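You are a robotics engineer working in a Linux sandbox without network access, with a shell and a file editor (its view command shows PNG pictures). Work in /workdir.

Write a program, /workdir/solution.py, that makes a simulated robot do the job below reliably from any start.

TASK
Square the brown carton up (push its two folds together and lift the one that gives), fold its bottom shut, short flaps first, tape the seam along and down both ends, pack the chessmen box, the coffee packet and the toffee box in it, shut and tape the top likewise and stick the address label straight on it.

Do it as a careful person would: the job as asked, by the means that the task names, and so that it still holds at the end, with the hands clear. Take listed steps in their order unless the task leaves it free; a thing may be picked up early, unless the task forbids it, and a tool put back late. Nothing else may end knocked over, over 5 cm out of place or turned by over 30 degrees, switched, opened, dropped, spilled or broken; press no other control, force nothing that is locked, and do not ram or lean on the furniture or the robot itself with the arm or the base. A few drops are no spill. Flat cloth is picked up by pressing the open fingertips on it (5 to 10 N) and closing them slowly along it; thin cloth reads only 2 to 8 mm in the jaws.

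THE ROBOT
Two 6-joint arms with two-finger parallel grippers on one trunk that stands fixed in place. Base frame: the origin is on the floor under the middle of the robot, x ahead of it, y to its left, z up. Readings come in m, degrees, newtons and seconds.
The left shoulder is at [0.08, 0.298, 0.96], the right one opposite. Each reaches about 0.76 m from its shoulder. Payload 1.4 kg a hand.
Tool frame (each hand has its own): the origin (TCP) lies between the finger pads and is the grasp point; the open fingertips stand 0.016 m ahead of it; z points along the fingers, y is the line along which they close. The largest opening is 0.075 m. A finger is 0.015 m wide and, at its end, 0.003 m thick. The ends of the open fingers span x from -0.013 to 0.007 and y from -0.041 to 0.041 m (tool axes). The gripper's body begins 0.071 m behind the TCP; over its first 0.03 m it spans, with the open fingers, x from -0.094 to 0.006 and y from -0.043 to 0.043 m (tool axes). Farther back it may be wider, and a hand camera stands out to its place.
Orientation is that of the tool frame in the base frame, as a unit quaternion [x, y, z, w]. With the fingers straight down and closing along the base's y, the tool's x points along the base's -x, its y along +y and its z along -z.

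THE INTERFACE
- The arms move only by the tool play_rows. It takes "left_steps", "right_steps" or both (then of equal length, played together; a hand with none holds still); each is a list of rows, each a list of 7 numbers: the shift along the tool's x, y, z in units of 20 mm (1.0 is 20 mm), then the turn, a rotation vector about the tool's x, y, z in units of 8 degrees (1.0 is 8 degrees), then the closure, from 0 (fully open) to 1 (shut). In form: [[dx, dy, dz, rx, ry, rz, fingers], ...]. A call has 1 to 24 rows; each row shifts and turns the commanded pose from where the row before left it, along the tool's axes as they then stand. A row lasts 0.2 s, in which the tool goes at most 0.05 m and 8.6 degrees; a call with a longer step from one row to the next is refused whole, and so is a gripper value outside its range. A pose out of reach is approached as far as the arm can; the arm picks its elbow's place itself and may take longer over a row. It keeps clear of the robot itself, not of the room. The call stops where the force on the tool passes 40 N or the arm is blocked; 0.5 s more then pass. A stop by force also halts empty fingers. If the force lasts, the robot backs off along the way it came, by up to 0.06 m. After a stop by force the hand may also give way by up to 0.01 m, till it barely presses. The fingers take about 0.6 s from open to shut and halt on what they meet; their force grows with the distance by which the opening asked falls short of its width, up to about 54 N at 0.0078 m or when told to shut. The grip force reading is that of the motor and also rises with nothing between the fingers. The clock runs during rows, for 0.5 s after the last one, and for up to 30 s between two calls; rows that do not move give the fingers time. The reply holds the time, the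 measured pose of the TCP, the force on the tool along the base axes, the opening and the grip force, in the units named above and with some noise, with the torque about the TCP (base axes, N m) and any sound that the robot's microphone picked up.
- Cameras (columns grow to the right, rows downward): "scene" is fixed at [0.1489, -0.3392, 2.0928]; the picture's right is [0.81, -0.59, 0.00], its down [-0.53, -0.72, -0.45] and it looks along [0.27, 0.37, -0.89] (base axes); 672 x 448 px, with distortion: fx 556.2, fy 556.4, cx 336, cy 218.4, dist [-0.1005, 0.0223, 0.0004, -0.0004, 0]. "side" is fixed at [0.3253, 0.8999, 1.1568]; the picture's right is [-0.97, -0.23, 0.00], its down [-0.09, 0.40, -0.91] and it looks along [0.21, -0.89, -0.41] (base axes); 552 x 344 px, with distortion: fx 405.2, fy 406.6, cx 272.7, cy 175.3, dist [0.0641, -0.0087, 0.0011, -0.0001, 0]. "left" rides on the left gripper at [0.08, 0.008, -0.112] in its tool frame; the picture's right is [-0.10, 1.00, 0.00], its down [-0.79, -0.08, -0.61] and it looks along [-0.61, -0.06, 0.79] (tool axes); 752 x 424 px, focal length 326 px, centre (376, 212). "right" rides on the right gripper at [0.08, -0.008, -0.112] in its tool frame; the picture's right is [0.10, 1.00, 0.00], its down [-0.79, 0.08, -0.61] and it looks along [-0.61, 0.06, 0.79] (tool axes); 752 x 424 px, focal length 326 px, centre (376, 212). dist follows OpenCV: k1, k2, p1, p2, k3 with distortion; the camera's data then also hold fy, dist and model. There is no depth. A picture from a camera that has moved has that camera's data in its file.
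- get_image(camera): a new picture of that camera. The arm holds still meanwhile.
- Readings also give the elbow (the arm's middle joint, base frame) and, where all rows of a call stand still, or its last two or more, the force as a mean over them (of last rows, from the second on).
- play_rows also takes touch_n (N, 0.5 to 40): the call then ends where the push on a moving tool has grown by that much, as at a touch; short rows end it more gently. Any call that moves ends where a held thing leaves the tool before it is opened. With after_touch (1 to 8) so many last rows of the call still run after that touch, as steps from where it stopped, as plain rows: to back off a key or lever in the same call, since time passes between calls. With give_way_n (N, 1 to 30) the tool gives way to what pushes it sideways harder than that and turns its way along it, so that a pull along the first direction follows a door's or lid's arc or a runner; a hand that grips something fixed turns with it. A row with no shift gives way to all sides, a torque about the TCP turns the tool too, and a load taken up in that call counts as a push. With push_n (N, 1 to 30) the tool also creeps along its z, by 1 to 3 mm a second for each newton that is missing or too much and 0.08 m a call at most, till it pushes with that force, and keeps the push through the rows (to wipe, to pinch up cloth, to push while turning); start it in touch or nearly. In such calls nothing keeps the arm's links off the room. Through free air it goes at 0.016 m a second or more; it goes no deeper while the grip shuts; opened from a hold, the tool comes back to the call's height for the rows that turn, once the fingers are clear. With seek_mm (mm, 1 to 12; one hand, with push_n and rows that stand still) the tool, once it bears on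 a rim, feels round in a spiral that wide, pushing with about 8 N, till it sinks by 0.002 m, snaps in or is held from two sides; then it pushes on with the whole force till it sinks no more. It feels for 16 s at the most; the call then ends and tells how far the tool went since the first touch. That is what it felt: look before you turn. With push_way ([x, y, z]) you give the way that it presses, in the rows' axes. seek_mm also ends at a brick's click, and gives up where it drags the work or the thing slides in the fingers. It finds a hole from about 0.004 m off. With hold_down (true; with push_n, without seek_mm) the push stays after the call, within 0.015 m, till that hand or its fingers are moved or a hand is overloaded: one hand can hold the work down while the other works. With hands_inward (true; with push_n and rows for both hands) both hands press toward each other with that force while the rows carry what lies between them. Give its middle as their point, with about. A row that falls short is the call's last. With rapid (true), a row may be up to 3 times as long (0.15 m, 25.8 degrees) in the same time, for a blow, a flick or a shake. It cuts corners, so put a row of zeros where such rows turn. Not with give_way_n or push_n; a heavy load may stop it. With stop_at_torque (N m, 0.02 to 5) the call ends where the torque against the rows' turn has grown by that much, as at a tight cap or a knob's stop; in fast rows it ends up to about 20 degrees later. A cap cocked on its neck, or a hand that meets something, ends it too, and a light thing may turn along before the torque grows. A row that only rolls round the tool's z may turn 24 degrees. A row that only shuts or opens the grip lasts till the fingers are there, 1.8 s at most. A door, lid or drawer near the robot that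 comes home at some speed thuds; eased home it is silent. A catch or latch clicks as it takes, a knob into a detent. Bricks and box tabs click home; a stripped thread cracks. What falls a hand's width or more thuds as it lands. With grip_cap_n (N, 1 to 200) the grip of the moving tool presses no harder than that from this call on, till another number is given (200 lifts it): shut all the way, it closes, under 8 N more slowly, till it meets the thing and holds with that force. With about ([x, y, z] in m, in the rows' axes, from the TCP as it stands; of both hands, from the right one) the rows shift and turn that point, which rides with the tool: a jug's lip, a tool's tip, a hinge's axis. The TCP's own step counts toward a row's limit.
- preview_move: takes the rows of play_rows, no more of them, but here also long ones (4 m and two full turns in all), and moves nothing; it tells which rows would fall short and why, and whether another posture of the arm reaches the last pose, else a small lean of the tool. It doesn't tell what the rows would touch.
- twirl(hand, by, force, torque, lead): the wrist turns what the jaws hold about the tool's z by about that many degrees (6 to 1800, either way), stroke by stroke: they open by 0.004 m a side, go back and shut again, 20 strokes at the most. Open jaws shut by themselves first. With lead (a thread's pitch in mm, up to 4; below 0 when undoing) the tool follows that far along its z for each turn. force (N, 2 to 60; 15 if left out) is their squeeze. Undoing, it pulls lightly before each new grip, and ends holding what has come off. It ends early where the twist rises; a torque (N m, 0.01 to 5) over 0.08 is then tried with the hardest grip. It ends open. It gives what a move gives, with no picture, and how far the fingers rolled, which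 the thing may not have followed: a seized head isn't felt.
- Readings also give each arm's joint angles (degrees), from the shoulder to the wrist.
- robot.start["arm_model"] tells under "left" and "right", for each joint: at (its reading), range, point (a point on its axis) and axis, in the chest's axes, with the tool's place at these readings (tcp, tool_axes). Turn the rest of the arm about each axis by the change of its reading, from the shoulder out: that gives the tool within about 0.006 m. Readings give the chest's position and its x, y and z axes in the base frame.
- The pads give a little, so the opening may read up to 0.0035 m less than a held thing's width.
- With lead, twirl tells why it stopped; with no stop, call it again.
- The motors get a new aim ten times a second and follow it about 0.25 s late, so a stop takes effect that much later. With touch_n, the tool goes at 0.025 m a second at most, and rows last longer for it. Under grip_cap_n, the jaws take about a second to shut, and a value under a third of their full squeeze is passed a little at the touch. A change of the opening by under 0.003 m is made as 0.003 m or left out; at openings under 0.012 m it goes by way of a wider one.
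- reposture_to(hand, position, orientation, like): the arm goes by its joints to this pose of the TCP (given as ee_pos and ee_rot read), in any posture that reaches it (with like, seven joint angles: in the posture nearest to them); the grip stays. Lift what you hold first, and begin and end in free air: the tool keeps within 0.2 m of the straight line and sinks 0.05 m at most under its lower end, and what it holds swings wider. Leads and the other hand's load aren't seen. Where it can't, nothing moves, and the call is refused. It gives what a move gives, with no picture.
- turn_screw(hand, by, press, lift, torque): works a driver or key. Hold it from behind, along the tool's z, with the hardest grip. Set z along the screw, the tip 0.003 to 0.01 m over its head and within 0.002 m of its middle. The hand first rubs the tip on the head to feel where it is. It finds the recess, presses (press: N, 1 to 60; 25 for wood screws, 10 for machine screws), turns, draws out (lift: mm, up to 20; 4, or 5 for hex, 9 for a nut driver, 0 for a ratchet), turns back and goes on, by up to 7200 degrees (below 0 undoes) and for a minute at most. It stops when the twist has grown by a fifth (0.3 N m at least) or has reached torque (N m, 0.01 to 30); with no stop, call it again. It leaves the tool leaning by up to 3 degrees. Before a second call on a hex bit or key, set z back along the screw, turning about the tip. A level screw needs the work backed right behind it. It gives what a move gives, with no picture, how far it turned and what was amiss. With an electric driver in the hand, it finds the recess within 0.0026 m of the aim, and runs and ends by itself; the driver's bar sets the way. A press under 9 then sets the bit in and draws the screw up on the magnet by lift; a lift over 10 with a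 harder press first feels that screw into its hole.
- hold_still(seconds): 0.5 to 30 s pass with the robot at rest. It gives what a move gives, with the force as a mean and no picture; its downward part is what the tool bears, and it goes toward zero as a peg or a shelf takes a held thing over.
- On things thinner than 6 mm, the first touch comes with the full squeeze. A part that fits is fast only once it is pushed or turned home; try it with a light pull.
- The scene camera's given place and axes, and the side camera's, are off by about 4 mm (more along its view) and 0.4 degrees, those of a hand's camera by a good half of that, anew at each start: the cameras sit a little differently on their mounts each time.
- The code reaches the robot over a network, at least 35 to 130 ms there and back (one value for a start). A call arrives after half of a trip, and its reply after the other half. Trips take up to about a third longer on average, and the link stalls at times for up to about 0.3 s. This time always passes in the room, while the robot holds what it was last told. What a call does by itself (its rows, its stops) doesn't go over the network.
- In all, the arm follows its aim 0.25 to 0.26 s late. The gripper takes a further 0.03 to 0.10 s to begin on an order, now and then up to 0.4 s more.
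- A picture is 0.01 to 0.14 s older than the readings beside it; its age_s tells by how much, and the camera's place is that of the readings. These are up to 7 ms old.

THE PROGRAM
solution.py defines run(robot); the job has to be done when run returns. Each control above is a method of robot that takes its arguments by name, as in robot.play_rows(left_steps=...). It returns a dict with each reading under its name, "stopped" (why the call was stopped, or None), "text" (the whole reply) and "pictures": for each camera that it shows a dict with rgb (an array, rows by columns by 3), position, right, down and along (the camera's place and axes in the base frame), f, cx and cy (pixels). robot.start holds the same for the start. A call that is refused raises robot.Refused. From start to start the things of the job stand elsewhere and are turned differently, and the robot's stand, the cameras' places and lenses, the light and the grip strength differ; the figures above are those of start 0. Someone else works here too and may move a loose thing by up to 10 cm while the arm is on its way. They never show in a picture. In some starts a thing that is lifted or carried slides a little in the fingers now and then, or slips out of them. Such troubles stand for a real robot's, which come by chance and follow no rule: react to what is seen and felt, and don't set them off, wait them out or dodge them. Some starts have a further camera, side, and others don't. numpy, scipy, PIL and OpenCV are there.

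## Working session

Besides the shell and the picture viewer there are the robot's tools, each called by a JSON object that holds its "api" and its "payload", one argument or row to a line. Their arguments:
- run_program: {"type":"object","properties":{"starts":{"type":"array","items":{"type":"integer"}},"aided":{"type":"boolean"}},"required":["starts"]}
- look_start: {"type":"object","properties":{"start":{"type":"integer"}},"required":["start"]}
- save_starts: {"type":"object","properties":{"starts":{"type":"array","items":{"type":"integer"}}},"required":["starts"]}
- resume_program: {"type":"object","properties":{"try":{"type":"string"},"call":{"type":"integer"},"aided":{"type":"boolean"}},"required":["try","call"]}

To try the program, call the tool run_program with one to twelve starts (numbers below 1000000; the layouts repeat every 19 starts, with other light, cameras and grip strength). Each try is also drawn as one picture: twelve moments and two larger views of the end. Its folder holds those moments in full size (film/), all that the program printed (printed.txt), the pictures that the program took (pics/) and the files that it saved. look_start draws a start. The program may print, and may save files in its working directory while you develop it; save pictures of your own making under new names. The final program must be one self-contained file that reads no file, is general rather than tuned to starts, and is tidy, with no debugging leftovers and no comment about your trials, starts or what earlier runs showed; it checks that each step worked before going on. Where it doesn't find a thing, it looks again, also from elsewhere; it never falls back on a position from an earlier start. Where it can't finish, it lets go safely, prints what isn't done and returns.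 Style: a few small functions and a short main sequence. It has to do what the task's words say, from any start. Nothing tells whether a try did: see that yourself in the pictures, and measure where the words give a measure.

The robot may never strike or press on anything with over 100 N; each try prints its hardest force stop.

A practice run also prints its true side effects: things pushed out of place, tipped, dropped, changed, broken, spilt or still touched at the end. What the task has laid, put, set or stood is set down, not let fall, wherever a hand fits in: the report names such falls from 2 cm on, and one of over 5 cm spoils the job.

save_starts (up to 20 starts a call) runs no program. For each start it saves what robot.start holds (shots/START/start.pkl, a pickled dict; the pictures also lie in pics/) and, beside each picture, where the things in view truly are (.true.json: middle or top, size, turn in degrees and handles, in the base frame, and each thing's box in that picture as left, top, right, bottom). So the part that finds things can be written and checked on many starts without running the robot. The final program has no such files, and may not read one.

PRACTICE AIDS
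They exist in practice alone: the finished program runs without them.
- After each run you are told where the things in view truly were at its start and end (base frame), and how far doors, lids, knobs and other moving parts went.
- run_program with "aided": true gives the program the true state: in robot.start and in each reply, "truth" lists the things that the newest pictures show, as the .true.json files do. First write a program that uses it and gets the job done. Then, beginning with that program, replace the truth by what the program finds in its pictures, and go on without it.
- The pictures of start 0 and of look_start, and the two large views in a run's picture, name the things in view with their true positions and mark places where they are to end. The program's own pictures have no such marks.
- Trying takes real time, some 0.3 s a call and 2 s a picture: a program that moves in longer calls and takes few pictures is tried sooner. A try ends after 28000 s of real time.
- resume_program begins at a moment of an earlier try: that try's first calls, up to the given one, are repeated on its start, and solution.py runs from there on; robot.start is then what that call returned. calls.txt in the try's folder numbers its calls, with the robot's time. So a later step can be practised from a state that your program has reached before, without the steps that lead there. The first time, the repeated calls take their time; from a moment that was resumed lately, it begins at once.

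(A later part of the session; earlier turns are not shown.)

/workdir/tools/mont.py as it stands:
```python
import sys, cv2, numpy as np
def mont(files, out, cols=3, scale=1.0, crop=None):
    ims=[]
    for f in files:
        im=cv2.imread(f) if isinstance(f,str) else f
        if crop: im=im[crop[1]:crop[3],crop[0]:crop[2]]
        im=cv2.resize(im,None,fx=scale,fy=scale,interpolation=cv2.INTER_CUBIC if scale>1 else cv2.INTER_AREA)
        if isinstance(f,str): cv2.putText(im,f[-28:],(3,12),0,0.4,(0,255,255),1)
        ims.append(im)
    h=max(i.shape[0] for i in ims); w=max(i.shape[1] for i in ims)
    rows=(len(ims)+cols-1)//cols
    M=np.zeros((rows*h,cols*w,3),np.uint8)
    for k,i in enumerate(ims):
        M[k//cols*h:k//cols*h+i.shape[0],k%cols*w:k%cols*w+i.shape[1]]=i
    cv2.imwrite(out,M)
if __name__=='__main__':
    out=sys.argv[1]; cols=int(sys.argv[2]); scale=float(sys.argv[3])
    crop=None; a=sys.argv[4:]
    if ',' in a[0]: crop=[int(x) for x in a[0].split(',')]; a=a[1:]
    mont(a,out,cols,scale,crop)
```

```bash
cd /workdir && cat src/35_square.py src/40_handle.py src/45_fold.py src/50_tape.py src/55_goods.py
```

```text
def square(b, room, shift=0.08):
    """Push the flat carton's folds together, lift the right one and bend the tube past square so that it stays."""
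    flat = room.things["carton"]
    F = flat.wall(0) @ pose((-LONG / 2, -CARD, 0), aim(Y, -Z))

    def left(y, z=0.0, force=(0, 0, 0)):
        return Step(F @ tip((0, y, z), turn(X, -30) @ DOWN, (0, -0.003, TIP)), F[:3, :3] @ force)

    def right(y, z, force=(0, 0, 0)):
        return Step(F @ tip((0, y, z), turn(X, 30) @ DOWN, (0, -0.0375, TIP)), F[:3, :3] @ force, (0, -0.0375, TIP))

    def folds(angle, force):
        a, y = np.radians(angle), -shift * ramp(angle, 20, 90)
        across = np.array([0, LONG + WIDE * np.cos(a), -WIDE * np.sin(a)])
        return left(y + 0.002, 0.01 * ramp(angle, 8, 30), -force * unit(across)), right(y - across[1], -across[2] - 0.003, force * unit(across))

    b.closure.update(left=1, right=0)
    span = LONG + WIDE
    room.travel("left", left(0.012, 0.02).T)
    room.travel("right", right(-span - 0.012, 0.025).T)
    b.move(left=[left(0.012, 0.002), left(0.002, 0.002), left(0.002, 0, -3 * Z)], right=[right(-span - 0.012, 0.002), right(-span, 0.002)], speed=0.04)
    b.move(left=left(0.002, 0, (0, -8, -3)), right=right(-span, 0.002, 8 * Y))
    check(b, room, "pushed")
    for part in (((6, 8), (7, 17)), ((12, 12), (16, 9), (20, 8), (30, 6)), [(a, 4) for a in range(40, 101, 10)]):
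        steps = [folds(*step) for step in part]
        b.move(left=[s[0] for s in steps], right=[s[1] for s in steps], speed=0.07)
        check(b, room, part[-1])

    def over(angle, force, roll):
        a = np.radians(angle)
        R = leaning(45 * ramp(roll, 0.2, 1), 32 + 18 * roll, 12 - 17 * ramp(roll, 0, 0.5))
        T = F @ tip((0, 0.065 - shift - LONG - WIDE * np.cos(a), WIDE * np.sin(a) + 2 * CARD), R, (0.007, 0.0375, TIP))
        return Step(T, -force * Z, (0, 0.0375, TIP))

    b.move(left=left(0.004 - shift, 0.01), right=over(100, 0, 0), speed=0.06)
    b.move(right=over(102, 8, 0))
    check(b, room, "on top")
    b.move(left=[left(0.02 - shift, 0.04), left(0.2 - shift, 0.11)])
    b.move(right=[over(a, 8, (a - 102) / 33) for a in range(105, 136, 5)], speed=0.08)
    check(b, room, "over")
    b.wait(20)
    b.move(right=[over(a, 3, 1) for a in range(135, 89, -5)] + [up(over(90, 0, 1).T, 0.04)], speed=0.08)
    room.things["carton"] = Carton(F @ pose((0, -shift - LONG / 2, WIDE / 2 + CARD), aim(-X, -Y)))
    check(b, room, "square")


HOLD = on_flap(-0.03, 0.055, -52, -1)


def low_way(carton, goal, lift=0.02):
    """Poses of the carton on a way to the goal that just clears the table."""
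    poses = [blend(carton.pose, goal, s) for s in np.linspace(0, 1, 9)]
    return [up(T, TABLE + lift - carton.moved(T).boxes()[..., 2].min()) for T in poses]


def stand(b, room, goal, tilt=24):
    """Scoop the lying carton up by its upper flap and stand it; the right hand keeps its grip."""
    carton = room.things["carton"]
    ready = carton.flap(2, 0) @ pose(0.065 * Z) @ spun(X, tilt) @ pose(-0.065 * Z) @ HOLD
    edge = carton.flap(0, under=True) @ pose((0, -CARD, FLAP * (carton.under[0] < 45)))
    tipped = [edge @ spun(X, t) @ inv(edge) @ carton.pose for t in np.linspace(0, tilt, 4)]
    grip = inv(carton.pose) @ carton.flap(2, 0) @ HOLD
    b.closure["right"] = 0.35
    room.travel("right", back(ready, 0.07), keep=0.015)
    b.move(right=ready, speed=0.06)
    b.grip("right", 0.8, 2)
    b.move(right=[tip(at(T @ grip, TIP * Z), ready[:3, :3]) for T in tipped], speed=0.08)
    b.grip("right", 1, 4, grip_cap_n=200)
    end = goal @ spun(Z, 180)
    b.move(right=[T @ grip for T in low_way(carton.moved(tipped[-1]), end)], speed=0.1, spin=25)
    b.move(right=end @ grip, speed=0.04)
    room.things["carton"] = carton.moved(end).renamed(goal[:3, :3])


def lay(b, room, place, squeeze=10):
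    """Take the standing carton between both hands and roll it onto its side: the left one drives, the right one is the pivot."""
    carton = room.things["carton"]
    goal = place @ pose((WIDE / 2 + CARD) * Z, turn(X, 90))
    axle, end = np.array([0, 0.035, -0.008]), (LONG / 2 + CARD + 0.002) * X

    def hands(poses, force=0.0, away=0.0):
        return dict(left=[Step(T @ tip(axle + end + away * X, leaning(-90, 70, -26)), -force * T[:3, 0]) for T in poses],
                    right=[Step(tip(at(T, axle - end - away * X), aim(Z, T[:3, 0]) @ turn(X, 40 * T[2, 2] - 15) @ leaning(0, 53)), force * T[:3, 0]) for T in poses])

    b.closure.update(left=1, right=1)
    for hand, steps in hands([carton.pose], away=0.025).items():
        room.travel(hand, steps[0].T, keep=0.02)
    b.move(**hands([carton.pose]), speed=0.04)
    b.move(**hands([carton.pose], squeeze))
    check(b, room, "squeezed")
    del room.things["carton"]
    b.move(**hands(low_way(carton, goal, 0.03), squeeze), speed=0.1, spin=30)
    check(b, room, "turned")
    b.move(**hands([goal], squeeze), speed=0.04)
    check(b, room, "down")
    room.things["carton"] = carton.moved(goal)
    b.move(**hands([goal]))
    b.move(**hands([goal], away=0.025), speed=0.06)
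    check(b, room, "free")


def pusher(carton, side, fold, along, R, finger=0.0, out=0.058):
    """A fingertip that pushes on the outside of a flap; R is in the carton's axes."""
    flap = carton.flap(side, fold)
    T = tip(at(flap, (along, -CARD - 0.003, out)), carton.pose[:3, :3] @ R, (0.002, finger, TIP - 0.002))
    return Step(T, (6, 4)[side % 2] * ramp(fold, -1, 10) * flap[:3, 1])


def leaning(azimuth, lean, tilt=0):
    """Tool axes with the fingers pointing down and toward an azimuth, the camera behind and below them."""
    return turn(Z, azimuth) @ turn(Y, -lean) @ turn(X, tilt) @ DOWN


def fold_short(b, room, deep=160, wait=10):
    """The left hand creases the far short flap well in, then folds the near one and holds it."""
    c = room.things["carton"]
    way = [c.flap(1, a) @ on_flap(-0.005, 0.053, 38, 1) for a in range(0, 51, 10)]
    b.closure["left"] = 0.3
    room.travel("left", back(way[0], 0.05), keep=0.02)
    b.move(left=way[0], speed=0.08)
    b.grip("left", 1, 3, grip_cap_n=200)
    check(b, room, "gripped")
    upright, aside = c.flap(0, 0) @ HOLD, c.flap(0, -12) @ HOLD
    b.move(left=way, right=[blend(upright, aside, s) for s in np.linspace(0, 1, 6)], spin=25)
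    check(b, room, "rolled")
    b.move(left=way[3], right=upright)
    b.grip("left", 0.6, 2)
    b.move(left=back(way[3], 0.05), speed=0.1)
    b.closure["left"], c.over[1] = 1, 25
    check(b, room, "free")
    folds = np.linspace(0, deep, 17)
    way = [pusher(c, 1, a, np.interp(a, (50, 90), (-0.04, -0.005)), leaning(0, np.interp(a, (0, 90, 160), (0, 15, 25)), np.interp(a, (30, 90), (-28, -8)))) for a in folds]
    room.travel("left", way[0].T, keep=0.02)
    c.over[1] = 180
    b.move(left=way, right=[blend(upright, aside, ramp(a, 80, 120)) for a in folds], speed=0.07)
    check(b, room, "flap 1")
    b.wait(wait)
    b.move(left=[way[-3].T, way[-6].T, back(way[-7].T, 0.1)], right=[aside, upright], speed=0.1)
    c.over[1] = 90
    way = [pusher(c, 3, a, -0.025, leaning(-90, np.interp(a, (30, 90), (45, 27)), np.interp(a, (30, 90), (0, -20)))) for a in range(-20, 101, 10)]
    room.travel("left", up(way[0].T, 0.03), keep=0.02)
    c.over[3] = 100
    b.move(left=way, speed=0.07)
    check(b, room, "flap 3")
    b.move(left=back(way[-3].T, 0.1))
    c.over[3] = 55


def holder(carton, along, aside=0):
    """The right hand's pose with a fingertip on each shut flap."""
    return tip(at(carton.pose, (along, aside, RIM[0] + CARD)), carton.pose[:3, :3] @ leaning(52, 57), (0.007, 0, TIP))


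def fold_long(b, room):
    c = room.things["carton"]
    way = [pusher(c, 2, a, 0.075, leaning(-90, 50)) for a in range(-20, 91, 10)]
    room.travel("left", way[0].T, keep=0.02)
    astride = c.flap(0, 0) @ pose(0.012 * Y) @ HOLD
    b.closure["right"] = 0.63
    b.move(right=astride, speed=0.03)
    down = [pusher(c, 3, a, 0.065, c.pose[:3, :3].T @ astride[:3, :3], out=0.05) for a in range(20, 101, 10)]
    b.move(right=[up(down[0].T, 0.01), down[0].T, down[2].T] + down[4:], speed=0.08)
    c.over[2:] = 90
    check(b, room, "astride")
    inward = c.pose[:3, 1]
    b.move(left=way, right=[Step(down[-1].T, down[-1].wrench[:3] - 0.7 * (s.wrench[:3] @ inward) * inward) for s in way], speed=0.07)
    check(b, room, "flap 2")
    again = [pusher(c, 2, a, -0.085, leaning(-95, 55)).T for a in range(30, 91, 15)]
    b.move(left=[s.T for s in way[:4:-1]] + again + [Step(again[-1], -15 * Z)], speed=0.1)
    check(b, room, "again")
    way = [pusher(c, 0, a, np.interp(a, (40, 90), (0.06, 0.07)), leaning(np.interp(a, (20, 90), (25, 52)), 57), finger=-0.039) for a in range(0, 91, 15)]
    roll = [c.flap(0, a) @ on_flap(-0.055, 0.053, -58, -1) for a in range(0, 51, 10)]
    b.move(right=[astride, roll[0]], speed=0.08)
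    b.grip("right", 1, 3)
    b.move(right=roll, spin=25)
    check(b, room, "rolled")
    b.move(right=roll[3])
    b.grip("right", 0.6, 2)
    b.move(right=pose(0.04 * c.flap(0, 30)[:3, 2]) @ roll[3])
    c.over[0] = 26
    b.closure["right"] = 0
    b.move(right=up(way[0].T, 0.03))
    c.over[0] = 90
    b.move(right=way + [Step(holder(c, 0.04), -18 * Z)], speed=0.07)
    check(b, room, "flap 0")
    b.move(left=back(b.goal["left"].T, 0.08))
    check(b, room, "held")


def tape(b, room, B):
    """The left hand draws the gun up the near end, along the seam and down the far end; the right hand holds the carton."""
    c = room.things["carton"]
    end = LONG / 2 + CARD + RADIUS

    def roller(x, z, slope, force=(0, 0, 0)):
        return Step(c.pose @ gun_at((x, 0, z + RIM[0] + CARD), X, slope) @ B, c.pose[:3, :3] @ force, at(inv(B), ROLLER))

    def rep(tag):
        if hasattr(b, "dry"):
            return print(tag)
        P = at(inv(c.pose) @ b.tool("left") @ inv(B), ROLLER) - (RIM[0] + CARD) * Z
        print(tag, "#", b.robot.n, (P * 1000).round(), (b.force("left") @ c.pose[:3, :3]).round(), b.now.get("heard", ""))
        for k in getattr(b, "cams", ()):
            b.picture(k)

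    room.travel("left", roller(-end - 0.025, -0.055, 84).T, keep=0.02)
    b.move(left=[roller(-end, -0.055, 84), roller(-end, -0.055, 84, 6 * X)], speed=0.03, rest=3)
    b.move(left=roller(-end, -0.008, 84, 5.5 * X), speed=0.03)
    rep("up")
    b.move(left=[roller(-end, -0.002, 84, 2 * X), roller(0.005 - end, RADIUS, 80, X), roller(-0.1, RADIUS, 72, 0.5 * X), roller(-0.1, RADIUS, 72, -12 * Z)], speed=0.03)
    rep("top")
    b.move(right=[b.goal["right"].T, up(b.goal["right"].T, 0.02), up(holder(c, 0, -0.17), 0.03)], speed=0.1)
    b.move(left=[roller(-0.03, RADIUS, 62, (0.5, 0, -12)), roller(0.09, RADIUS, 50, (0.5, 0, -12))], speed=0.04)
    rep("end")
    b.move(right=[up(holder(c, -0.02), 0.03), holder(c, -0.02), Step(holder(c, -0.02), -18 * Z)], speed=0.1)
    b.move(left=[roller(0.108, RADIUS, 48, -6 * Z), roller(0.115, RADIUS, 47), roller(end + 0.012, RADIUS, 45)], speed=0.03)
    rep("past")
    b.move(left=[roller(end + 0.012, -0.008, 43), roller(end, -0.008, 43), roller(end, -0.01, 43, -6 * X)], speed=0.03)
    rep("corner")
    b.move(left=roller(end, -0.062, 43, -6 * X), speed=0.03)
    rep("down")
    for s in (55,):
        b.move(left=roller(end, -0.062, s, -6 * X), speed=0.03)
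        rep(s)
    b.move(left=roller(end + 0.005, -0.062, 55), speed=0.03)
    rep("off")
    b.move(left=roller(end + 0.03, -0.062, 55), speed=0.03)
    rep("away")


GOODS = {"chessmen box": (0.125, 0.055, 0.042), "coffee packet": (0.105, 0.056, 0.04), "toffee box": (0.09, 0.05, 0.034)}


def brick(T, size):
    return Thing(T, (CUBE - 0.5) * size)


def brick_grip(good, azimuth, lean, along=0.0):
    """The tool's pose in a good's frame, with the jaws across its width."""
    return spun(Z, azimuth) @ pose((along, 0, good.size[2] / 2 - 0.006 - 0.00015 * max(lean, 0)), leaning(0, lean))


def pick(b, room, hand, name, grip):
    good = room.things[name]
    b.closure[hand] = 0
    room.travel(hand, up(good.pose @ grip, 0.05), keep=0.02)
    b.move(**{hand: good.pose @ grip}, speed=0.07)
    b.grip(hand, 1, 6, grip_cap_n=16)
    show(b, "picked", [hand])
    del room.things[name]
    room.held[hand] = np.c_[at(inv(grip), list(product((-1, 0, 1), (-1, 1), (-1, 1))) * (good.size / 2 - 0.012)), [0.013] * 12]
    b.load[hand] = (2, inv(grip)[:3, 3])
    b.move(**{hand: up(good.pose @ grip, 0.025)}, speed=0.08, rest=3)
    show(b, "lifted", [hand])
    return good


def let_go(b, room, hand, gap):
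    room.held[hand], b.load[hand] = np.zeros((0, 4)), (0, Z)
    b.grip(hand, 1 - gap / 0.075, 3)


def shift(b, room, name, places):
    """Put a good on one of these places, given as poses on the table in the order of preference."""
    good = room.things[name]
    grips = [(h, brick_grip(good, azimuth, lean, -end * (good.size[0] / 2 - 0.025)), 0.3 * end + abs(lean) / 400)
             for h, azimuth, lean, end in product(HANDS, (0, 180), range(0, 51, 10), (0, 1))]
    grips = [g for g in grips if b.arm[g[0]].solve(good.pose @ g[1])[1] > 3]
    places = [up(P, good.size[2] / 2) @ spun(Z, a) for P in places for a in (0, 180)]
    hand, _, _, grip, place = room.choose([(h, [up(T @ A, z) for T in (good.pose, P) for z in (0, 0.05)], cost + 0.3 * k / len(places), A, P)
                                           for h, A, cost in grips for k, P in enumerate(places)], skip=(name,), gap=0.075)
    pick(b, room, hand, name, grip)
    room.travel(hand, up(place @ grip, 0.025), keep=0.015, speed=0.15)
    b.move(**{hand: place @ grip}, speed=0.05)
    let_go(b, room, hand, 0.075)
    room.things[name] = brick(place, good.size)
    b.move(**{hand: up(place @ grip, 0.05)}, speed=0.1)
    return hand


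def stow(b, room, name, across, floor):
    """The left hand sets a good down in the open carton."""
    carton, good = room.things["carton"], room.things[name]
    azimuth = 180 * (good.pose[:3, 0] @ carton.pose[:3, 0] < 0)
    grip = brick_grip(good, azimuth, -10, 0.008)
    pick(b, room, "left", name, grip)

    def lowered(y, z):
        return carton.pose @ pose((-0.02, y, z + good.size[2] / 2 + 0.08 * abs(y) - RIM[1]), turn(X, 200 * y) @ turn(Z, azimuth)) @ grip

    room.travel("left", lowered(0, 0.19), keep=0.02, speed=0.15)
    b.move(left=[lowered(0, 0.075), lowered(across, 0.055)], speed=0.08)
    check(b, room, "in")
    b.move(left=lowered(across, floor), speed=0.05)
    check(b, room, "down")
    let_go(b, room, "left", good.size[1] + 0.007)
    b.move(left=[lowered(across, floor + 0.03), lowered(0, floor + 0.05), lowered(0, 0.18)], speed=0.08)
    check(b, room, "out")
```

```bash
cd /workdir && cat src/90_debug.py; cat exp/lb.py exp/e25.py; cat tools/mk.sh tools/dry.sh tools/last.sh
```

```text
np.set_printoptions(precision=4, suppress=True, linewidth=200)


def show(b, tag="", hands=HANDS):
    if hasattr(b, "dry"):
        return print(tag)
    for h in hands:
        T, G = b.tool(h), b.goal[h].T
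        print(f"{tag} #{getattr(b.robot,'n','')} {h[0]} tip={at(T,(0,0,TIP))} lag={np.round((at(T,(0,0,TIP))-at(G,(0,0,TIP)))*1000,1)} a={apart(T,G)[1]:.1f} F={b.force(h)} o={b.now[h+'_opening']} m={b.arm[h].solve(T)[1]:.0f}")


def begin(robot, first=0):
    robot = Logged(robot, first)
    b = robot.body = Body(robot, MODEL)
    b.arm["left"].offset = np.array([-1.55, 0.03, 0.53, -0.66, -3.37, -1.76])
    b.arm["right"].offset = np.array([-1.76, 0.96, 0.08, 0.68, -3.25, -1.65])
    b.goal = {h: Step(b.tool(h)) for h in HANDS}
    return b


def tell(b, only=""):
    for t in b.truth or []:
        if only in t["name"]:
            print("   T", {k: v for k, v in t.items() if k not in ("box", "moves", "shut_open")})


def lookat(target, way, dist, up=-X):
    """Tool pose whose camera looks along way at target."""
    C = pose([0.08, 0, -0.112], aim([-0.61, 0, 0.79], X))
    return pose(np.array(target) - dist * unit(way), aim(way, up)) @ inv(C)


def state(b, tag="", cams=("scene",)):
    T = {}
    for c in cams:
        b.picture(c)
        T.update({t["name"]: t for t in b.truth or []})
    if not cams:
        T.update({t["name"]: t for t in b.now.get("truth") or []})
    short = lambda n: "".join(w[0] for w in n.split()[2:])
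    c = T.get("brown carton", {})
    print(f"{tag} t={b.now['time']:.0f} C={c.get('centre')} y={c.get('yaw')} t={c.get('tilt')}", " ".join(f"{short(n)}={t['now']:.0f}" for n, t in sorted(T.items(), key=lambda a: short(a[0])[::-1]) if "now" in t))
    return T


import pickle


class Logged:
    """Counts and records the calls."""

    def __init__(self, robot, first=0):
        self.robot, self.start, self.Refused, self.n, self.log, self.body = robot, robot.start, robot.Refused, first, [], None

    def __getattr__(self, name):
        def call(**k):
            r = getattr(self.robot, name)(**k)
            self.n += 1
            self.log.append(dict(n=self.n, name=name, told={h: self.body.told[h].copy() for h in HANDS} if self.body else None, args={a: v for a, v in k.items() if "steps" not in a}, **{a: v for a, v in r.items() if a not in ("pictures", "text")}))
            return r
        return call

    def save(self):
        pickle.dump(self.log, open("log.pkl", "wb"))
        print(" " * 3000)


def true_carton(T, last=None):
    """pose (z toward the true bottom), angle, folds of (true top, true bottom)."""
    sides = ("front", "right", "back", "left")
    angle = next((T[f"brown carton {s} wall"]["now"] for s in ("left", "right") if f"brown carton {s} wall" in T), 90)
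    folds = [[T.get(f"brown carton {s} {e} flap", {}).get("now", last[2][k][i] if last else 0) for i, s in enumerate(sides)] for k, e in enumerate(("top", "bottom"))]
    M = Carton(np.eye(4), angle, *folds).boxes().mean(1)
    names = [n for s in sides for n in ("brown carton" if s == "front" else f"brown carton {s} wall", f"brown carton {s} top flap", f"brown carton {s} bottom flap")]
    A, B = np.array([(m, T[n]["centre"]) for m, n in zip(M, names) if n in T]).transpose(1, 0, 2)
    R = Rot.align_vectors(B - B.mean(0), A - A.mean(0))[0].as_matrix()
    return pose(B.mean(0) - R @ A.mean(0), R), angle, folds


def room16(b):
    room = Room(b)
    box = lambda c, s, yaw: Thing(pose(c, turn(Z, yaw)), block(*[(-d / 2, d / 2) for d in s]))
    room.things = dict(table=Thing(np.eye(4), block((0.25, 1), (-0.6, 0.8), (0.5, 0.74))), leaflet=Thing(pose((0.7, 0.13, 0.74), turn(Y, 28)), block((0, 0.1), (-0.21, 0.21), (0, 0.3))), feeder=box((0.369, -0.255, 0.7775), (0.12, 0.142, 0.075), -90),
                       chess=box((0.528, -0.234, 0.761), (0.125, 0.055, 0.042), 90), coffee=box((0.655, -0.317, 0.76), (0.105, 0.056, 0.04), -19),
                       toffee=box((0.601, 0.009, 0.757), (0.09, 0.05, 0.034), 64), gun=box((0.504, 0.439, 0.769), (0.307, 0.125, 0.058), 10))
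    return room


def cstate(b, room=None, tag="", cams=()):
    T = {t["name"]: t for t in b.now.get("truth") or []}
    for c in cams:
        b.picture(c)
        T.update({t["name"]: t for t in b.truth or []})
    b.last = P, a, f = true_carton(T, getattr(b, "last", None))
    c = Carton(P, a, *f)
    if abs(P[2, 2]) > 0.7:
        c = c.renamed(turn(Z, 50))
    P = c.pose
    print(f"{tag} #{b.robot.n} c={P[:3,3].round(3)} yaw={np.degrees(np.arctan2(P[1,0],P[0,0])):.0f} z={P[:3,2].round(2)} a={c.angle:.0f} un={np.round(c.under)} ov={np.round(c.over)}")
    if room:
        room.things["carton"] = c
    return c


def run(robot):
    import traceback
    b = begin(robot, globals().get("FIRST", 0))
    if "left_opening" in robot.start:
        b.closure = {h: 1 if b.opening(h) < 0.003 or b.now[h + "_gripper_force"] > 8 else 1 - b.opening(h) / 0.075 for h in HANDS}
    try:
        test(b, room16(b))
    except Exception:
        print("".join(l[:150] + "\n" for l in traceback.format_exc().split("\n") if "~~" not in l and "^^" not in l))
    b.robot.save()


S = dict(left=1, right=-1)


def check(b, room, tag):
    if hasattr(b, "dry"):
        return print(tag)
    cstate(b, None, tag, getattr(b, "cams", ()))
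    print("      ", *[f"{h[0]} lag={np.round((at(b.tool(h),(0,0,TIP))-at(b.goal[h].T,(0,0,TIP)))*1000)} a={apart(b.tool(h),b.goal[h].T)[1]:.1f} F={b.force(h).round()} o={b.opening(h)}" for h in HANDS])
FIRST=287
def prep(b,room):
    for n in ('chess','coffee','toffee'): del room.things[n]
    room.things['carton']=Carton(pose((0.396,0.144,0.792),turn(Z,49)),90,[90]*4,[90]*4)
    room.things['gun']=Thing(pose((0.33,0.62,0.769),turn(Z,-35)),GUN)
    P=pose((0.355,-0.255,0.815)); room.things['feeder']=Thing(P,block((-0.033,0.085),(-0.06,0.06),(-0.075,-0.001)))
    if hasattr(b,'dry'):
        for h,T in dict(right=pose((0.3,-0.3,0.97),leaning(0,10)),left=pose((0.3,0.5,0.98),leaning(30,10))).items(): put(h,T); b.goal[h]=Step(T)
    else: b.settle('left'); b.settle('right')
    return P
def lab(b,tag,cams=('left','right')):
    if hasattr(b,'dry'): return print(tag)
    T={}
    for c in cams: b.picture(c); T.update({t['name']:t for t in b.truth})
    show(b,tag,['left']); print('     ',b.now.get('heard',''),*[(t['centre'],t['yaw'],t.get('tilt')) for n,t in T.items() if 'label' in n])
def test(b,room):
    P=prep(b,room); b.lenient=1; dry=hasattr(b,'dry')
    drag(b,room,'carton',pose((0.41,0.11,0.792),turn(Z,-5)),dict(left=(0.04,0.06,0.054),right=(-0.04,-0.06,0.054)),10)
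    if not dry: cstate(b,room,'',('scene','side'))
    C=room.things['carton'].pose
    room.travel('right',pose((0.3,-0.45,0.97),leaning(-20,10)))
    R=turn(Z,-60)@turn(Y,42)@aim(X,-Y); low=np.sign(-R[2,1])
    g=lambda s,gap,d=(0,0,0): P@tip(np.array((-0.057,0.038,0))+d,R,(-0.002,low*gap/2,TIP-s))
    b.closure['left']=0.6
    room.travel('left',g(-0.02,0.024),keep=0.015,rest=2)
    b.move(left=g(0.015,0.022),speed=0.03)
    b.closure['left']=1; b.move(left=g(0.015,0.012),rest=1); lab(b,'shut',('scene',))
    b.move(left=g(0.015,0.012,0.11*Z),speed=0.08); lab(b,'up',('scene','left'))
    b.closure['right']=0; room.travel('right',pose((0.36,-0.02,0.88),leaning(68,48)))
    A=tip((-0.057,0.038,0),turn(Z,-66)@aim(X,-Y),(-0.002,0,TIP-0.014)); E=pose((0.057,0,0))
    ap=lambda beta,z: C@pose((0,0.036,0.054+z))@E@spun(Y,beta)@inv(E)@A
    room.held['left']=np.c_[at(inv(A),[(0.04,0.02,0),(0.04,-0.02,0),(-0.04,-0.02,0)]),[0.03]*3]
    room.travel('left',ap(10,0.05),rest=2); lab(b,'hover',('scene','left','right','side')); print(at(ap(10,0.05)@inv(A),(0,0,0)))
#!/bin/bash
cd /workdir; cat src/*.py "$@" > solution.py; python3 -m py_compile solution.py
#!/bin/bash
cd /workdir; python3 tools/dry.py "$@" 2>&1 | cut -c1-120 | awk '!/margin/ || $5+0<10 || $7+0<8 || $11+0<25'
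#!/bin/bash
cd /workdir; d=$(ls -d runs/* | tail -1); n=${d%%_*}; for r in ${n}_*; do echo "== $r"; grep -v '^ *$' $r/printed.txt | cut -c1-${1:-190}; done
```

```bash
cd /workdir && sed -i "/pose((0.36,-0.02,0.88),leaning(68,48))/d" exp/e25.py && tools/dry.sh exp/lb.py exp/e25.py && tools/mk.sh exp/lb.py exp/e25.py; ls runs | tail -5; cat tools/dry.py; cat tools/env.py
```

```text
   chose [0.83 1.  ] left
   chose [0.83 1.  ] right
dragged
     left rows 2 margin 25@0 room -8@0 feeder finger other 242@0 
shut
up
     left rows 19 margin 9@14 room 23@16 carton arm other 154@1 [-12.  17. 145. -40.   8.  68.]
hover
[0.414  0.1458 0.9059]
059_start16
060_start16
061_start16
062_start16
063_start16
exec(open('/workdir/tools/p1.py').read())
for f in sys.argv[1:]: exec(open('/workdir/'+f).read())
b.closure['left']=1
put('left',up(pose((0.33,0.62,0.769),turn(Z,-35))@gun_grip(20),0.06),0.022); put('right',holder(Carton(pose((0.41,0.13,0.8657),turn(Z,40))),0.04),0.075)
test(b,room)
import sys,glob; sys.path.insert(0,'/workdir/tools')
from common import *
from mont import mont
for f in sorted(glob.glob('/workdir/src/*.py')): exec(compile(open(f).read(),f,'exec'))
class Fake:
    Refused=ValueError
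    def __init__(s,n): s.start=pickle.load(open(f'/workdir/shots/{n}/start.pkl','rb'))
def truth0(s):
    T={}
    for c in ['scene','left','right','side']:
        for t in json.load(open(f'/workdir/shots/{s}/pics/000_{c}.true.json'))['things']: T[t['name']]=t
    return T
def line(im,pic,P,col=(0,255,0),closed=True,s=1):
    P=np.array(P); 
    if closed: P=np.vstack([P,P[:1]])
    for a,c in zip(P,P[1:]):
        uv=project(pic,np.linspace(a,c,12))
        for u,v in zip(uv,uv[1:]):
            if abs(u).max()<3000 and abs(v).max()<3000: cv2.line(im,tuple((((u+.5)*s-.5)*16).astype(int)),tuple((((v+.5)*s-.5)*16).astype(int)),col,1,cv2.LINE_AA,4)
def rect(t,z=None):
    T=pose(t['centre'],turn(Z,t['yaw'])); a,c,h=np.array(t['size'])/2
    return at(T,[[a,c,h],[-a,c,h],[-a,-c,h],[a,-c,h]])
def draw(view,boxes,col=(0,255,0),im=None,local=False):
    if im is None: im=np.clip(view.rgb[:,:,::-1]*(0.6+0.4*view.free[...,None]),0,255).astype(np.uint8).copy()
    B=boxes if local else view.local(boxes)
    w,n=outline(view,B,2)
    for u in view.pixels(w@B.reshape(-1,3)):
        if 0<=u[0]<im.shape[1]-1 and 0<=u[1]<im.shape[0]-1: im[int(round(u[1])),int(round(u[0]))]=col
    return im
def rd(r,h): return pose(r[h+'_ee_pos'],Rot.from_quat(r[h+'_ee_rot']).as_matrix())
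def jq(r,h): return np.array(r[h+'_joint angles'])[[0,1,3,4,5,6]]
def vec(T): return np.r_[T[:3,3]*1000,np.degrees(Rot.from_matrix(T[:3,:3]).as_rotvec())]
def flat0(s):
    T=truth0(s)
    return true_carton(T)[0]
def runpics(run,cam=None):
    """Views of a run's own pictures, hand cameras corrected by begin()'s offsets."""
    d=sorted(glob.glob(f'/workdir/runs/{run}*'))[0]; b=begin(Fake(16)); out=[]
    files=[f for f in sorted(glob.glob(d+'/pics/*.png'),key=lambda f:int(os.path.basename(f).split('_')[0])) if '/000_' not in f]
    L=pickle.load(open(d+'/log.pkl','rb')); files=files[-sum(r['name']=='get_image' for r in L):]
    for r in L:
        if 'left_ee_pos' in r: b.now=r
        if r['name']=='get_image':
            f=files.pop(0); p=loadpic(f); c=r['args']['camera']
            if c in HANDS:
                T=b.tool(c)@inv(b.read(c))@View(p).given; p.update(position=T[:3,3],right=T[:3,0],down=T[:3,1],along=T[:3,2])
            p.update(file=f,cam=c,now=b.now,truth={t['name']:t for t in r.get('truth') or []})
            if cam in(None,c): out.append(p)
    return out
```

{"api": "resume_program", "payload": {
  "try": "060_start16",
  "call": 287,
  "aided": true
}}

```text
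start 16: the program ran to its end; ended at 646 s after 21 calls; force stops 0; side effects: parcel label is still touched; parcel back top is still touched; picture: runs/064_start16/film.png
truly, at the start (base frame, m): brown carton middle [0.425, 0.19, 0.742], turned -90.0 degrees; chessmen box middle [0.528, -0.234, 0.761], turned 90.0 degrees; brown carton inside top [0.38, 0.19, 0.818], turned -90.0 degrees; coffee packet middle [0.655, -0.317, 0.76], turned -19.0 degrees; toffee box middle [0.601, 0.009, 0.757], turned 64.0 degrees; address label middle [0.355, -0.255, 0.815], turned -90.0 degrees; brown carton front bottom flap middle [0.336, 0.19, 0.742], turned to 0.0 degrees (shut 90.0, open 0.0); brown carton back bottom flap middle [0.336, 0.04, 0.751], turned to 0.0 degrees (shut 90.0, open 0.0); brown carton left bottom flap middle [0.34, 0.225, 0.748], turned to 0.0 degrees (shut 90.0, open 0.0); brown carton right bottom flap middle [0.34, 0.005, 0.744], turned to -0.0 degrees (shut 90.0, open 0.0); brown carton back wall middle [0.425, 0.04, 0.751], turned to 178.0 degrees (shut 90.0, open 0.0); brown carton left wall middle [0.425, 0.225, 0.748], turned to 2.0 degrees (shut 90.0, open 0.0); brown carton right wall middle [0.425, 0.005, 0.744], turned to 2.0 degrees (shut 90.0, open 0.0); brown carton front top flap middle [0.514, 0.19, 0.742], turned to 0.0 degrees (shut 90.0, open 0.0); brown carton back top flap middle [0.514, 0.04, 0.751], turned to 0.0 degrees (shut 90.0, open 0.0); brown carton left top flap middle [0.51, 0.225, 0.748], turned to 0.0 degrees (shut 90.0, open 0.0)
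truly, at the end (base frame, m): brown carton middle [0.444, 0.037, 0.792], turned -156.0 degrees; address label middle [0.386, 0.146, 0.86], turned -63.0 degrees; brown carton right top flap middle [0.345, 0.078, 0.839], turned to 90.0 degrees (shut 90.0, open 0.0); brown carton back top flap middle [0.397, 0.142, 0.843], turned to 90.3 degrees (shut 90.0, open 0.0); brown carton back wall middle [0.382, 0.177, 0.792], turned to 90.3 degrees (shut 90.0, open 0.0); brown carton right wall middle [0.31, 0.062, 0.792], turned to 89.7 degrees (shut 90.0, open 0.0); brown carton front top flap middle [0.429, 0.072, 0.843], turned to 90.3 degrees (shut 90.0, open 0.0); brown carton back bottom flap middle [0.397, 0.142, 0.742], turned to 90.0 degrees (shut 90.0, open 0.0); brown carton left top flap middle [0.481, 0.137, 0.834], turned to 97.5 degrees (shut 90.0, open 0.0); brown carton left wall middle [0.515, 0.152, 0.792], turned to 89.7 degrees (shut 90.0, open 0.0); label feeder middle [0.381, -0.255, 0.777], turned -90.0 degrees; red tape gun middle [0.412, 0.581, 0.769], turned -35.0 degrees
truly, parts that move: brown carton front bottom flap turns from 90 (shut) to 0 (open) degrees: 0 at the start, 0 to 0 on the way, 0 at the end; brown carton back bottom flap turns from 90 (shut) to 0 (open) degrees: 0 at the start, 0 to 90 on the way, 90 at the end; brown carton left bottom flap turns from 90 (shut) to 0 (open) degrees: 0 at the start, 0 to 0 on the way, 0 at the end; brown carton right bottom flap turns from 90 (shut) to 0 (open) degrees: -0 at the start, -0 to -0 on the way, -0 at the end; brown carton back wall turns from 90 (shut) to 0 (open) degrees: 178 at the start, 90.3 to 178 on the way, 90.3 at the end; brown carton left wall turns from 90 (shut) to 0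 (open) degrees: 2 at the start, 2 to 89.7 on the way, 89.7 at the end; brown carton right wall turns from 90 (shut) to 0 (open) degrees: 2 at the start, 2 to 89.7 on the way, 89.7 at the end; brown carton front top flap turns from 90 (shut) to 0 (open) degrees: 0 at the start, 0 to 90.3 on the way, 90.3 at the end
```

```bash
cd /workdir && tools/last.sh; cat tools/pics.sh
```

```text
== runs/064_start16
   chose [0.83 1.  ] left
   chose [0.83 1.  ] right
dragged #292 l tip=[0.4037 0.1911 0.8414] lag=[-50.6  22.2  -3.4] a=13.0 F=[-12.    9.8  19.2] o=0.0 m=30
dragged #292 r tip=[0.3929 0.0452 0.8395] lag=[28.7 -5.9 -5.2] a=7.1 F=[ 9.1 -2.2 10.1] o=0.0 m=60
 #295 c=[0.415 0.106 0.792] yaw=24 z=[ 0.   -0.01  1.  ] a=90 un=[ 0.  0. 90.  0.] ov=[90. 98. 90. 90.]
shut #300 l tip=[ 0.305  -0.2443  0.8326] lag=[  1.1 -13.2  23.2] a=4.8 F=[-3.4  5.8 11.9] o=0.0004 m=26
       ([0.359, -0.253, 0.827], -80.0, 0) ([0.381, -0.255, 0.777], -90.0, 0)
up #303 l tip=[ 0.3037 -0.2309  0.9187] lag=[-0.1  0.2 -0.7] a=0.5 F=[ 2.9 -5.3 -1.1] o=0.0 m=26
       ([0.348, -0.227, 0.877], -91.0, 53) ([0.381, -0.255, 0.777], -90.0, 0)
hover #308 l tip=[0.3246 0.1378 0.8488] lag=[-19.7  -1.6 -66.3] a=23.3 F=[10.3  1.6 21.9] o=0.0032 m=-2
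       ([0.386, 0.146, 0.86], -63.0, 22) ([0.381, -0.255, 0.777], -90.0, 0)
[0.402  0.1382 0.9057]
#!/bin/bash
# pics.sh N cols scale [grep] : montage of last N pictures of last run
cd /workdir; d=$(ls -d runs/* | tail -1); python3 tools/mont.py v/a.png $2 $3 $CROP $(ls -v $d/pics/*.png | grep -v /000_ | grep -E "${4:-.}" | tail -$1)
```

```bash
cd /workdir && tools/pics.sh 7 3 0.7
```

```text
(no output)
```

View /workdir/v/a.png

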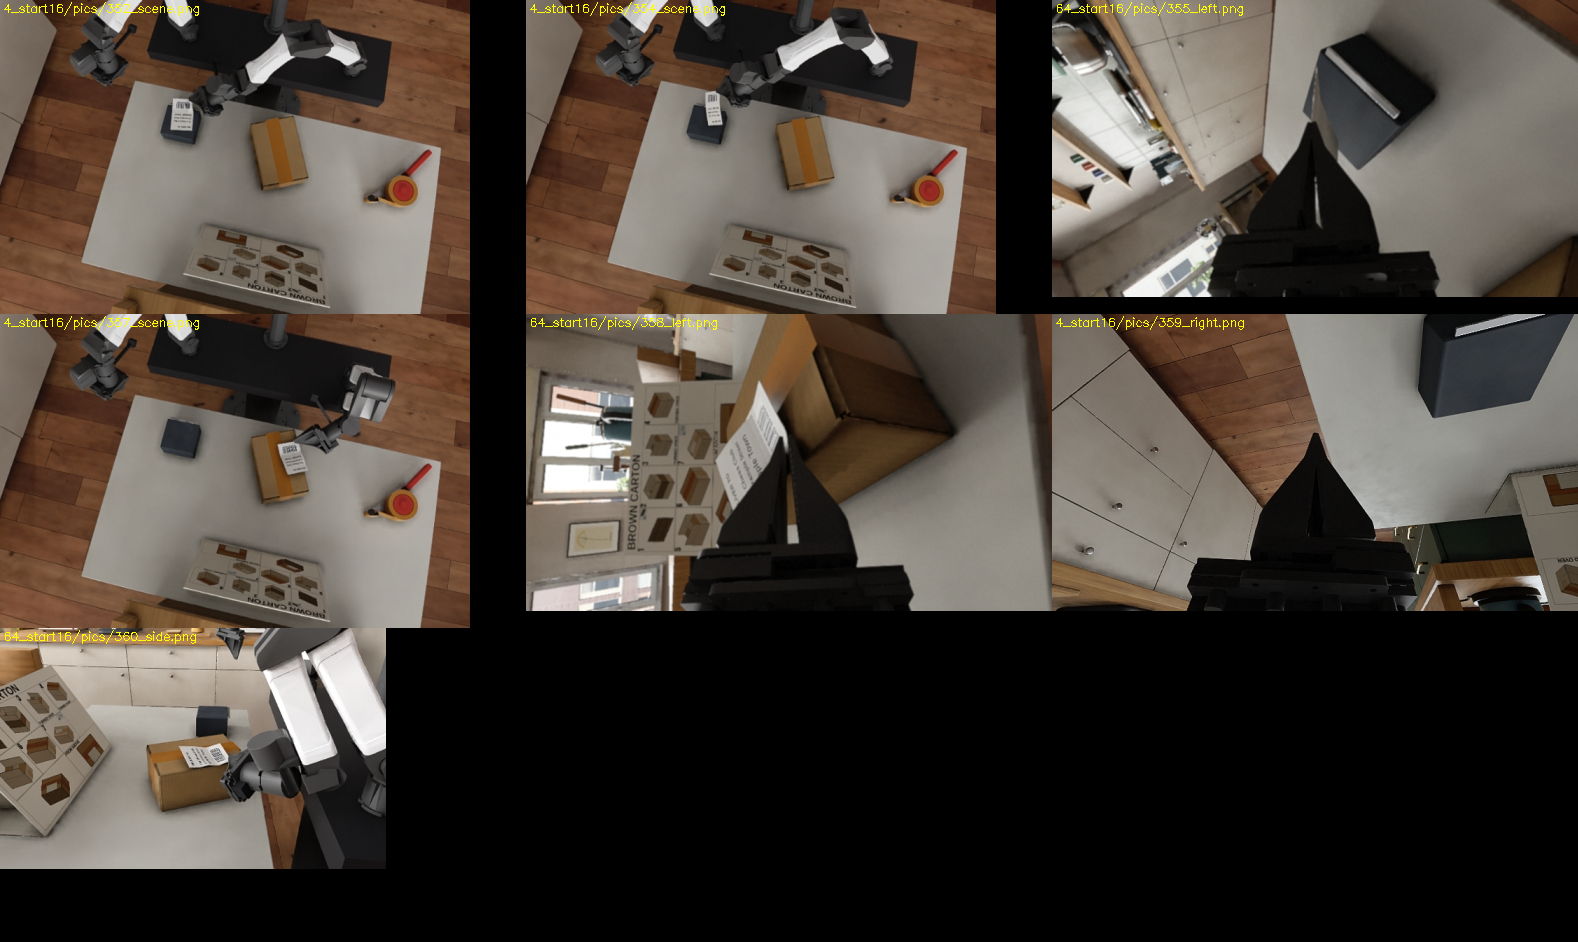

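```bash
cd /workdir && tail -22 runs/064_start16/calls.txt | cut -c1-220; python3 -c "
import pickle
L=pickle.load(open('runs/064_start16/log.pkl','rb'))
for r in L:
    if 'left_ee_pos' in r: print(r['n'],r['name'],r['time'],r['stopped'],r['left_ee_pos'],r['left_joint angles'],r['left_ft_force'],r['left_opening'],[k for k in r if 'reach' in k or 'note' in k])
print(L[-5].keys())
"
```

```text
287 614.8 s get_image
288 615.7 s reposture_to
289 616.5 s reposture_to
290 618.9 s play_rows
291 622.1 s play_rows
292 625.5 s play_rows
293 627.1 s play_rows
294 627.1 s get_image
295 627.2 s get_image
296 631.1 s play_rows
297 635.3 s play_rows
298 637.1 s play_rows
299 638.1 s play_rows
300 638.2 s get_image
301 640.2 s play_rows
302 640.3 s get_image
303 640.4 s get_image
304 645.1 s play_rows
305 645.2 s get_image
306 645.3 s get_image
307 645.4 s get_image
308 645.5 s get_image
288 reposture_to 615.7 None [0.2993, 0.4989, 0.9835] [-37.8, 9.1, 0.0, 93.1, 68.2, 91.8, -7.0] [-0.5, 0.7, -0.4] 0.0547 []
289 reposture_to 616.5 None [0.2993, 0.4989, 0.9835] [-37.8, 9.1, 0.0, 93.1, 68.2, 91.8, -7.0] [0.6, -0.1, -0.5] 0.0547 []
290 play_rows 618.9 None [0.3741, 0.2221, 0.8788] [1.3, 18.0, 0.0, 110.1, 45.2, 69.5, 18.0] [3.5, -0.3, 0.7] 0.0 []
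291 play_rows 622.1 None [0.3736, 0.222, 0.8785] [1.3, 18.0, 0.0, 110.2, 45.2, 69.4, 18.0] [1.5, 0.4, 0.8] 0.0 []
292 play_rows 625.5 None [0.4039, 0.1946, 0.8555] [7.3, 35.6, 0.0, 89.7, 58.1, 74.6, 22.8] [-12.0, 9.8, 19.2] 0.0 []
293 play_rows 627.1 None [0.4522, 0.173, 0.8859] [7.8, 33.3, 0.0, 85.7, 51.5, 70.6, 24.7] [-0.3, -0.5, -1.5] 0.0 []
296 play_rows 631.1 None [0.4523, 0.1729, 0.886] [7.8, 33.3, 0.0, 85.7, 51.5, 70.6, 24.7] [0.7, 0.0, -1.0] 0.0 []
297 play_rows 635.3 None [0.2832, -0.2068, 0.8503] [63.0, 36.4, 0.0, 106.8, -11.0, 94.3, 92.4] [-0.8, 0.8, 1.4] 0.0299 []
298 play_rows 637.1 None [0.2954, -0.2285, 0.8253] [62.9, 44.0, 0.0, 99.9, -11.7, 94.4, 92.5] [-1.3, 3.0, 1.7] 0.0299 []
299 play_rows 638.1 None [0.2951, -0.2384, 0.8436] [62.9, 43.2, 0.0, 100.6, -16.1, 92.8, 92.2] [-3.4, 5.8, 11.9] 0.0004 []
301 play_rows 640.2 None [0.2939, -0.225, 0.931] [62.8, 31.5, 0.0, 93.8, 6.9, 94.0, 92.2] [2.9, -5.3, -1.1] 0.0 []
304 play_rows 645.1 None [0.3208, 0.1473, 0.8508] [3.2, 36.1, 0.0, 172.6, -90.1, 51.3, 97.8] [10.3, 1.6, 21.9] 0.0032 []
dict_keys(['n', 'name', 'told', 'args', 'stopped', 'time', 'left_ee_pos', 'left_ee_rot', 'left_ft_force', 'left_mean force', 'left_torque', 'left_opening', 'left_gripper_force', 'left_joint angles', 'left_elbow', 'right_ee_pos', 'right_ee_rot', 'right_ft_force', 'right_mean force', 'right_torque', 'right_opening', 'right_gripper_force', 'right_joint angles', 'right_elbow', "left joints allow a turn about the tool's z of", 'chest position', 'chest axes', 'truth'])
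```

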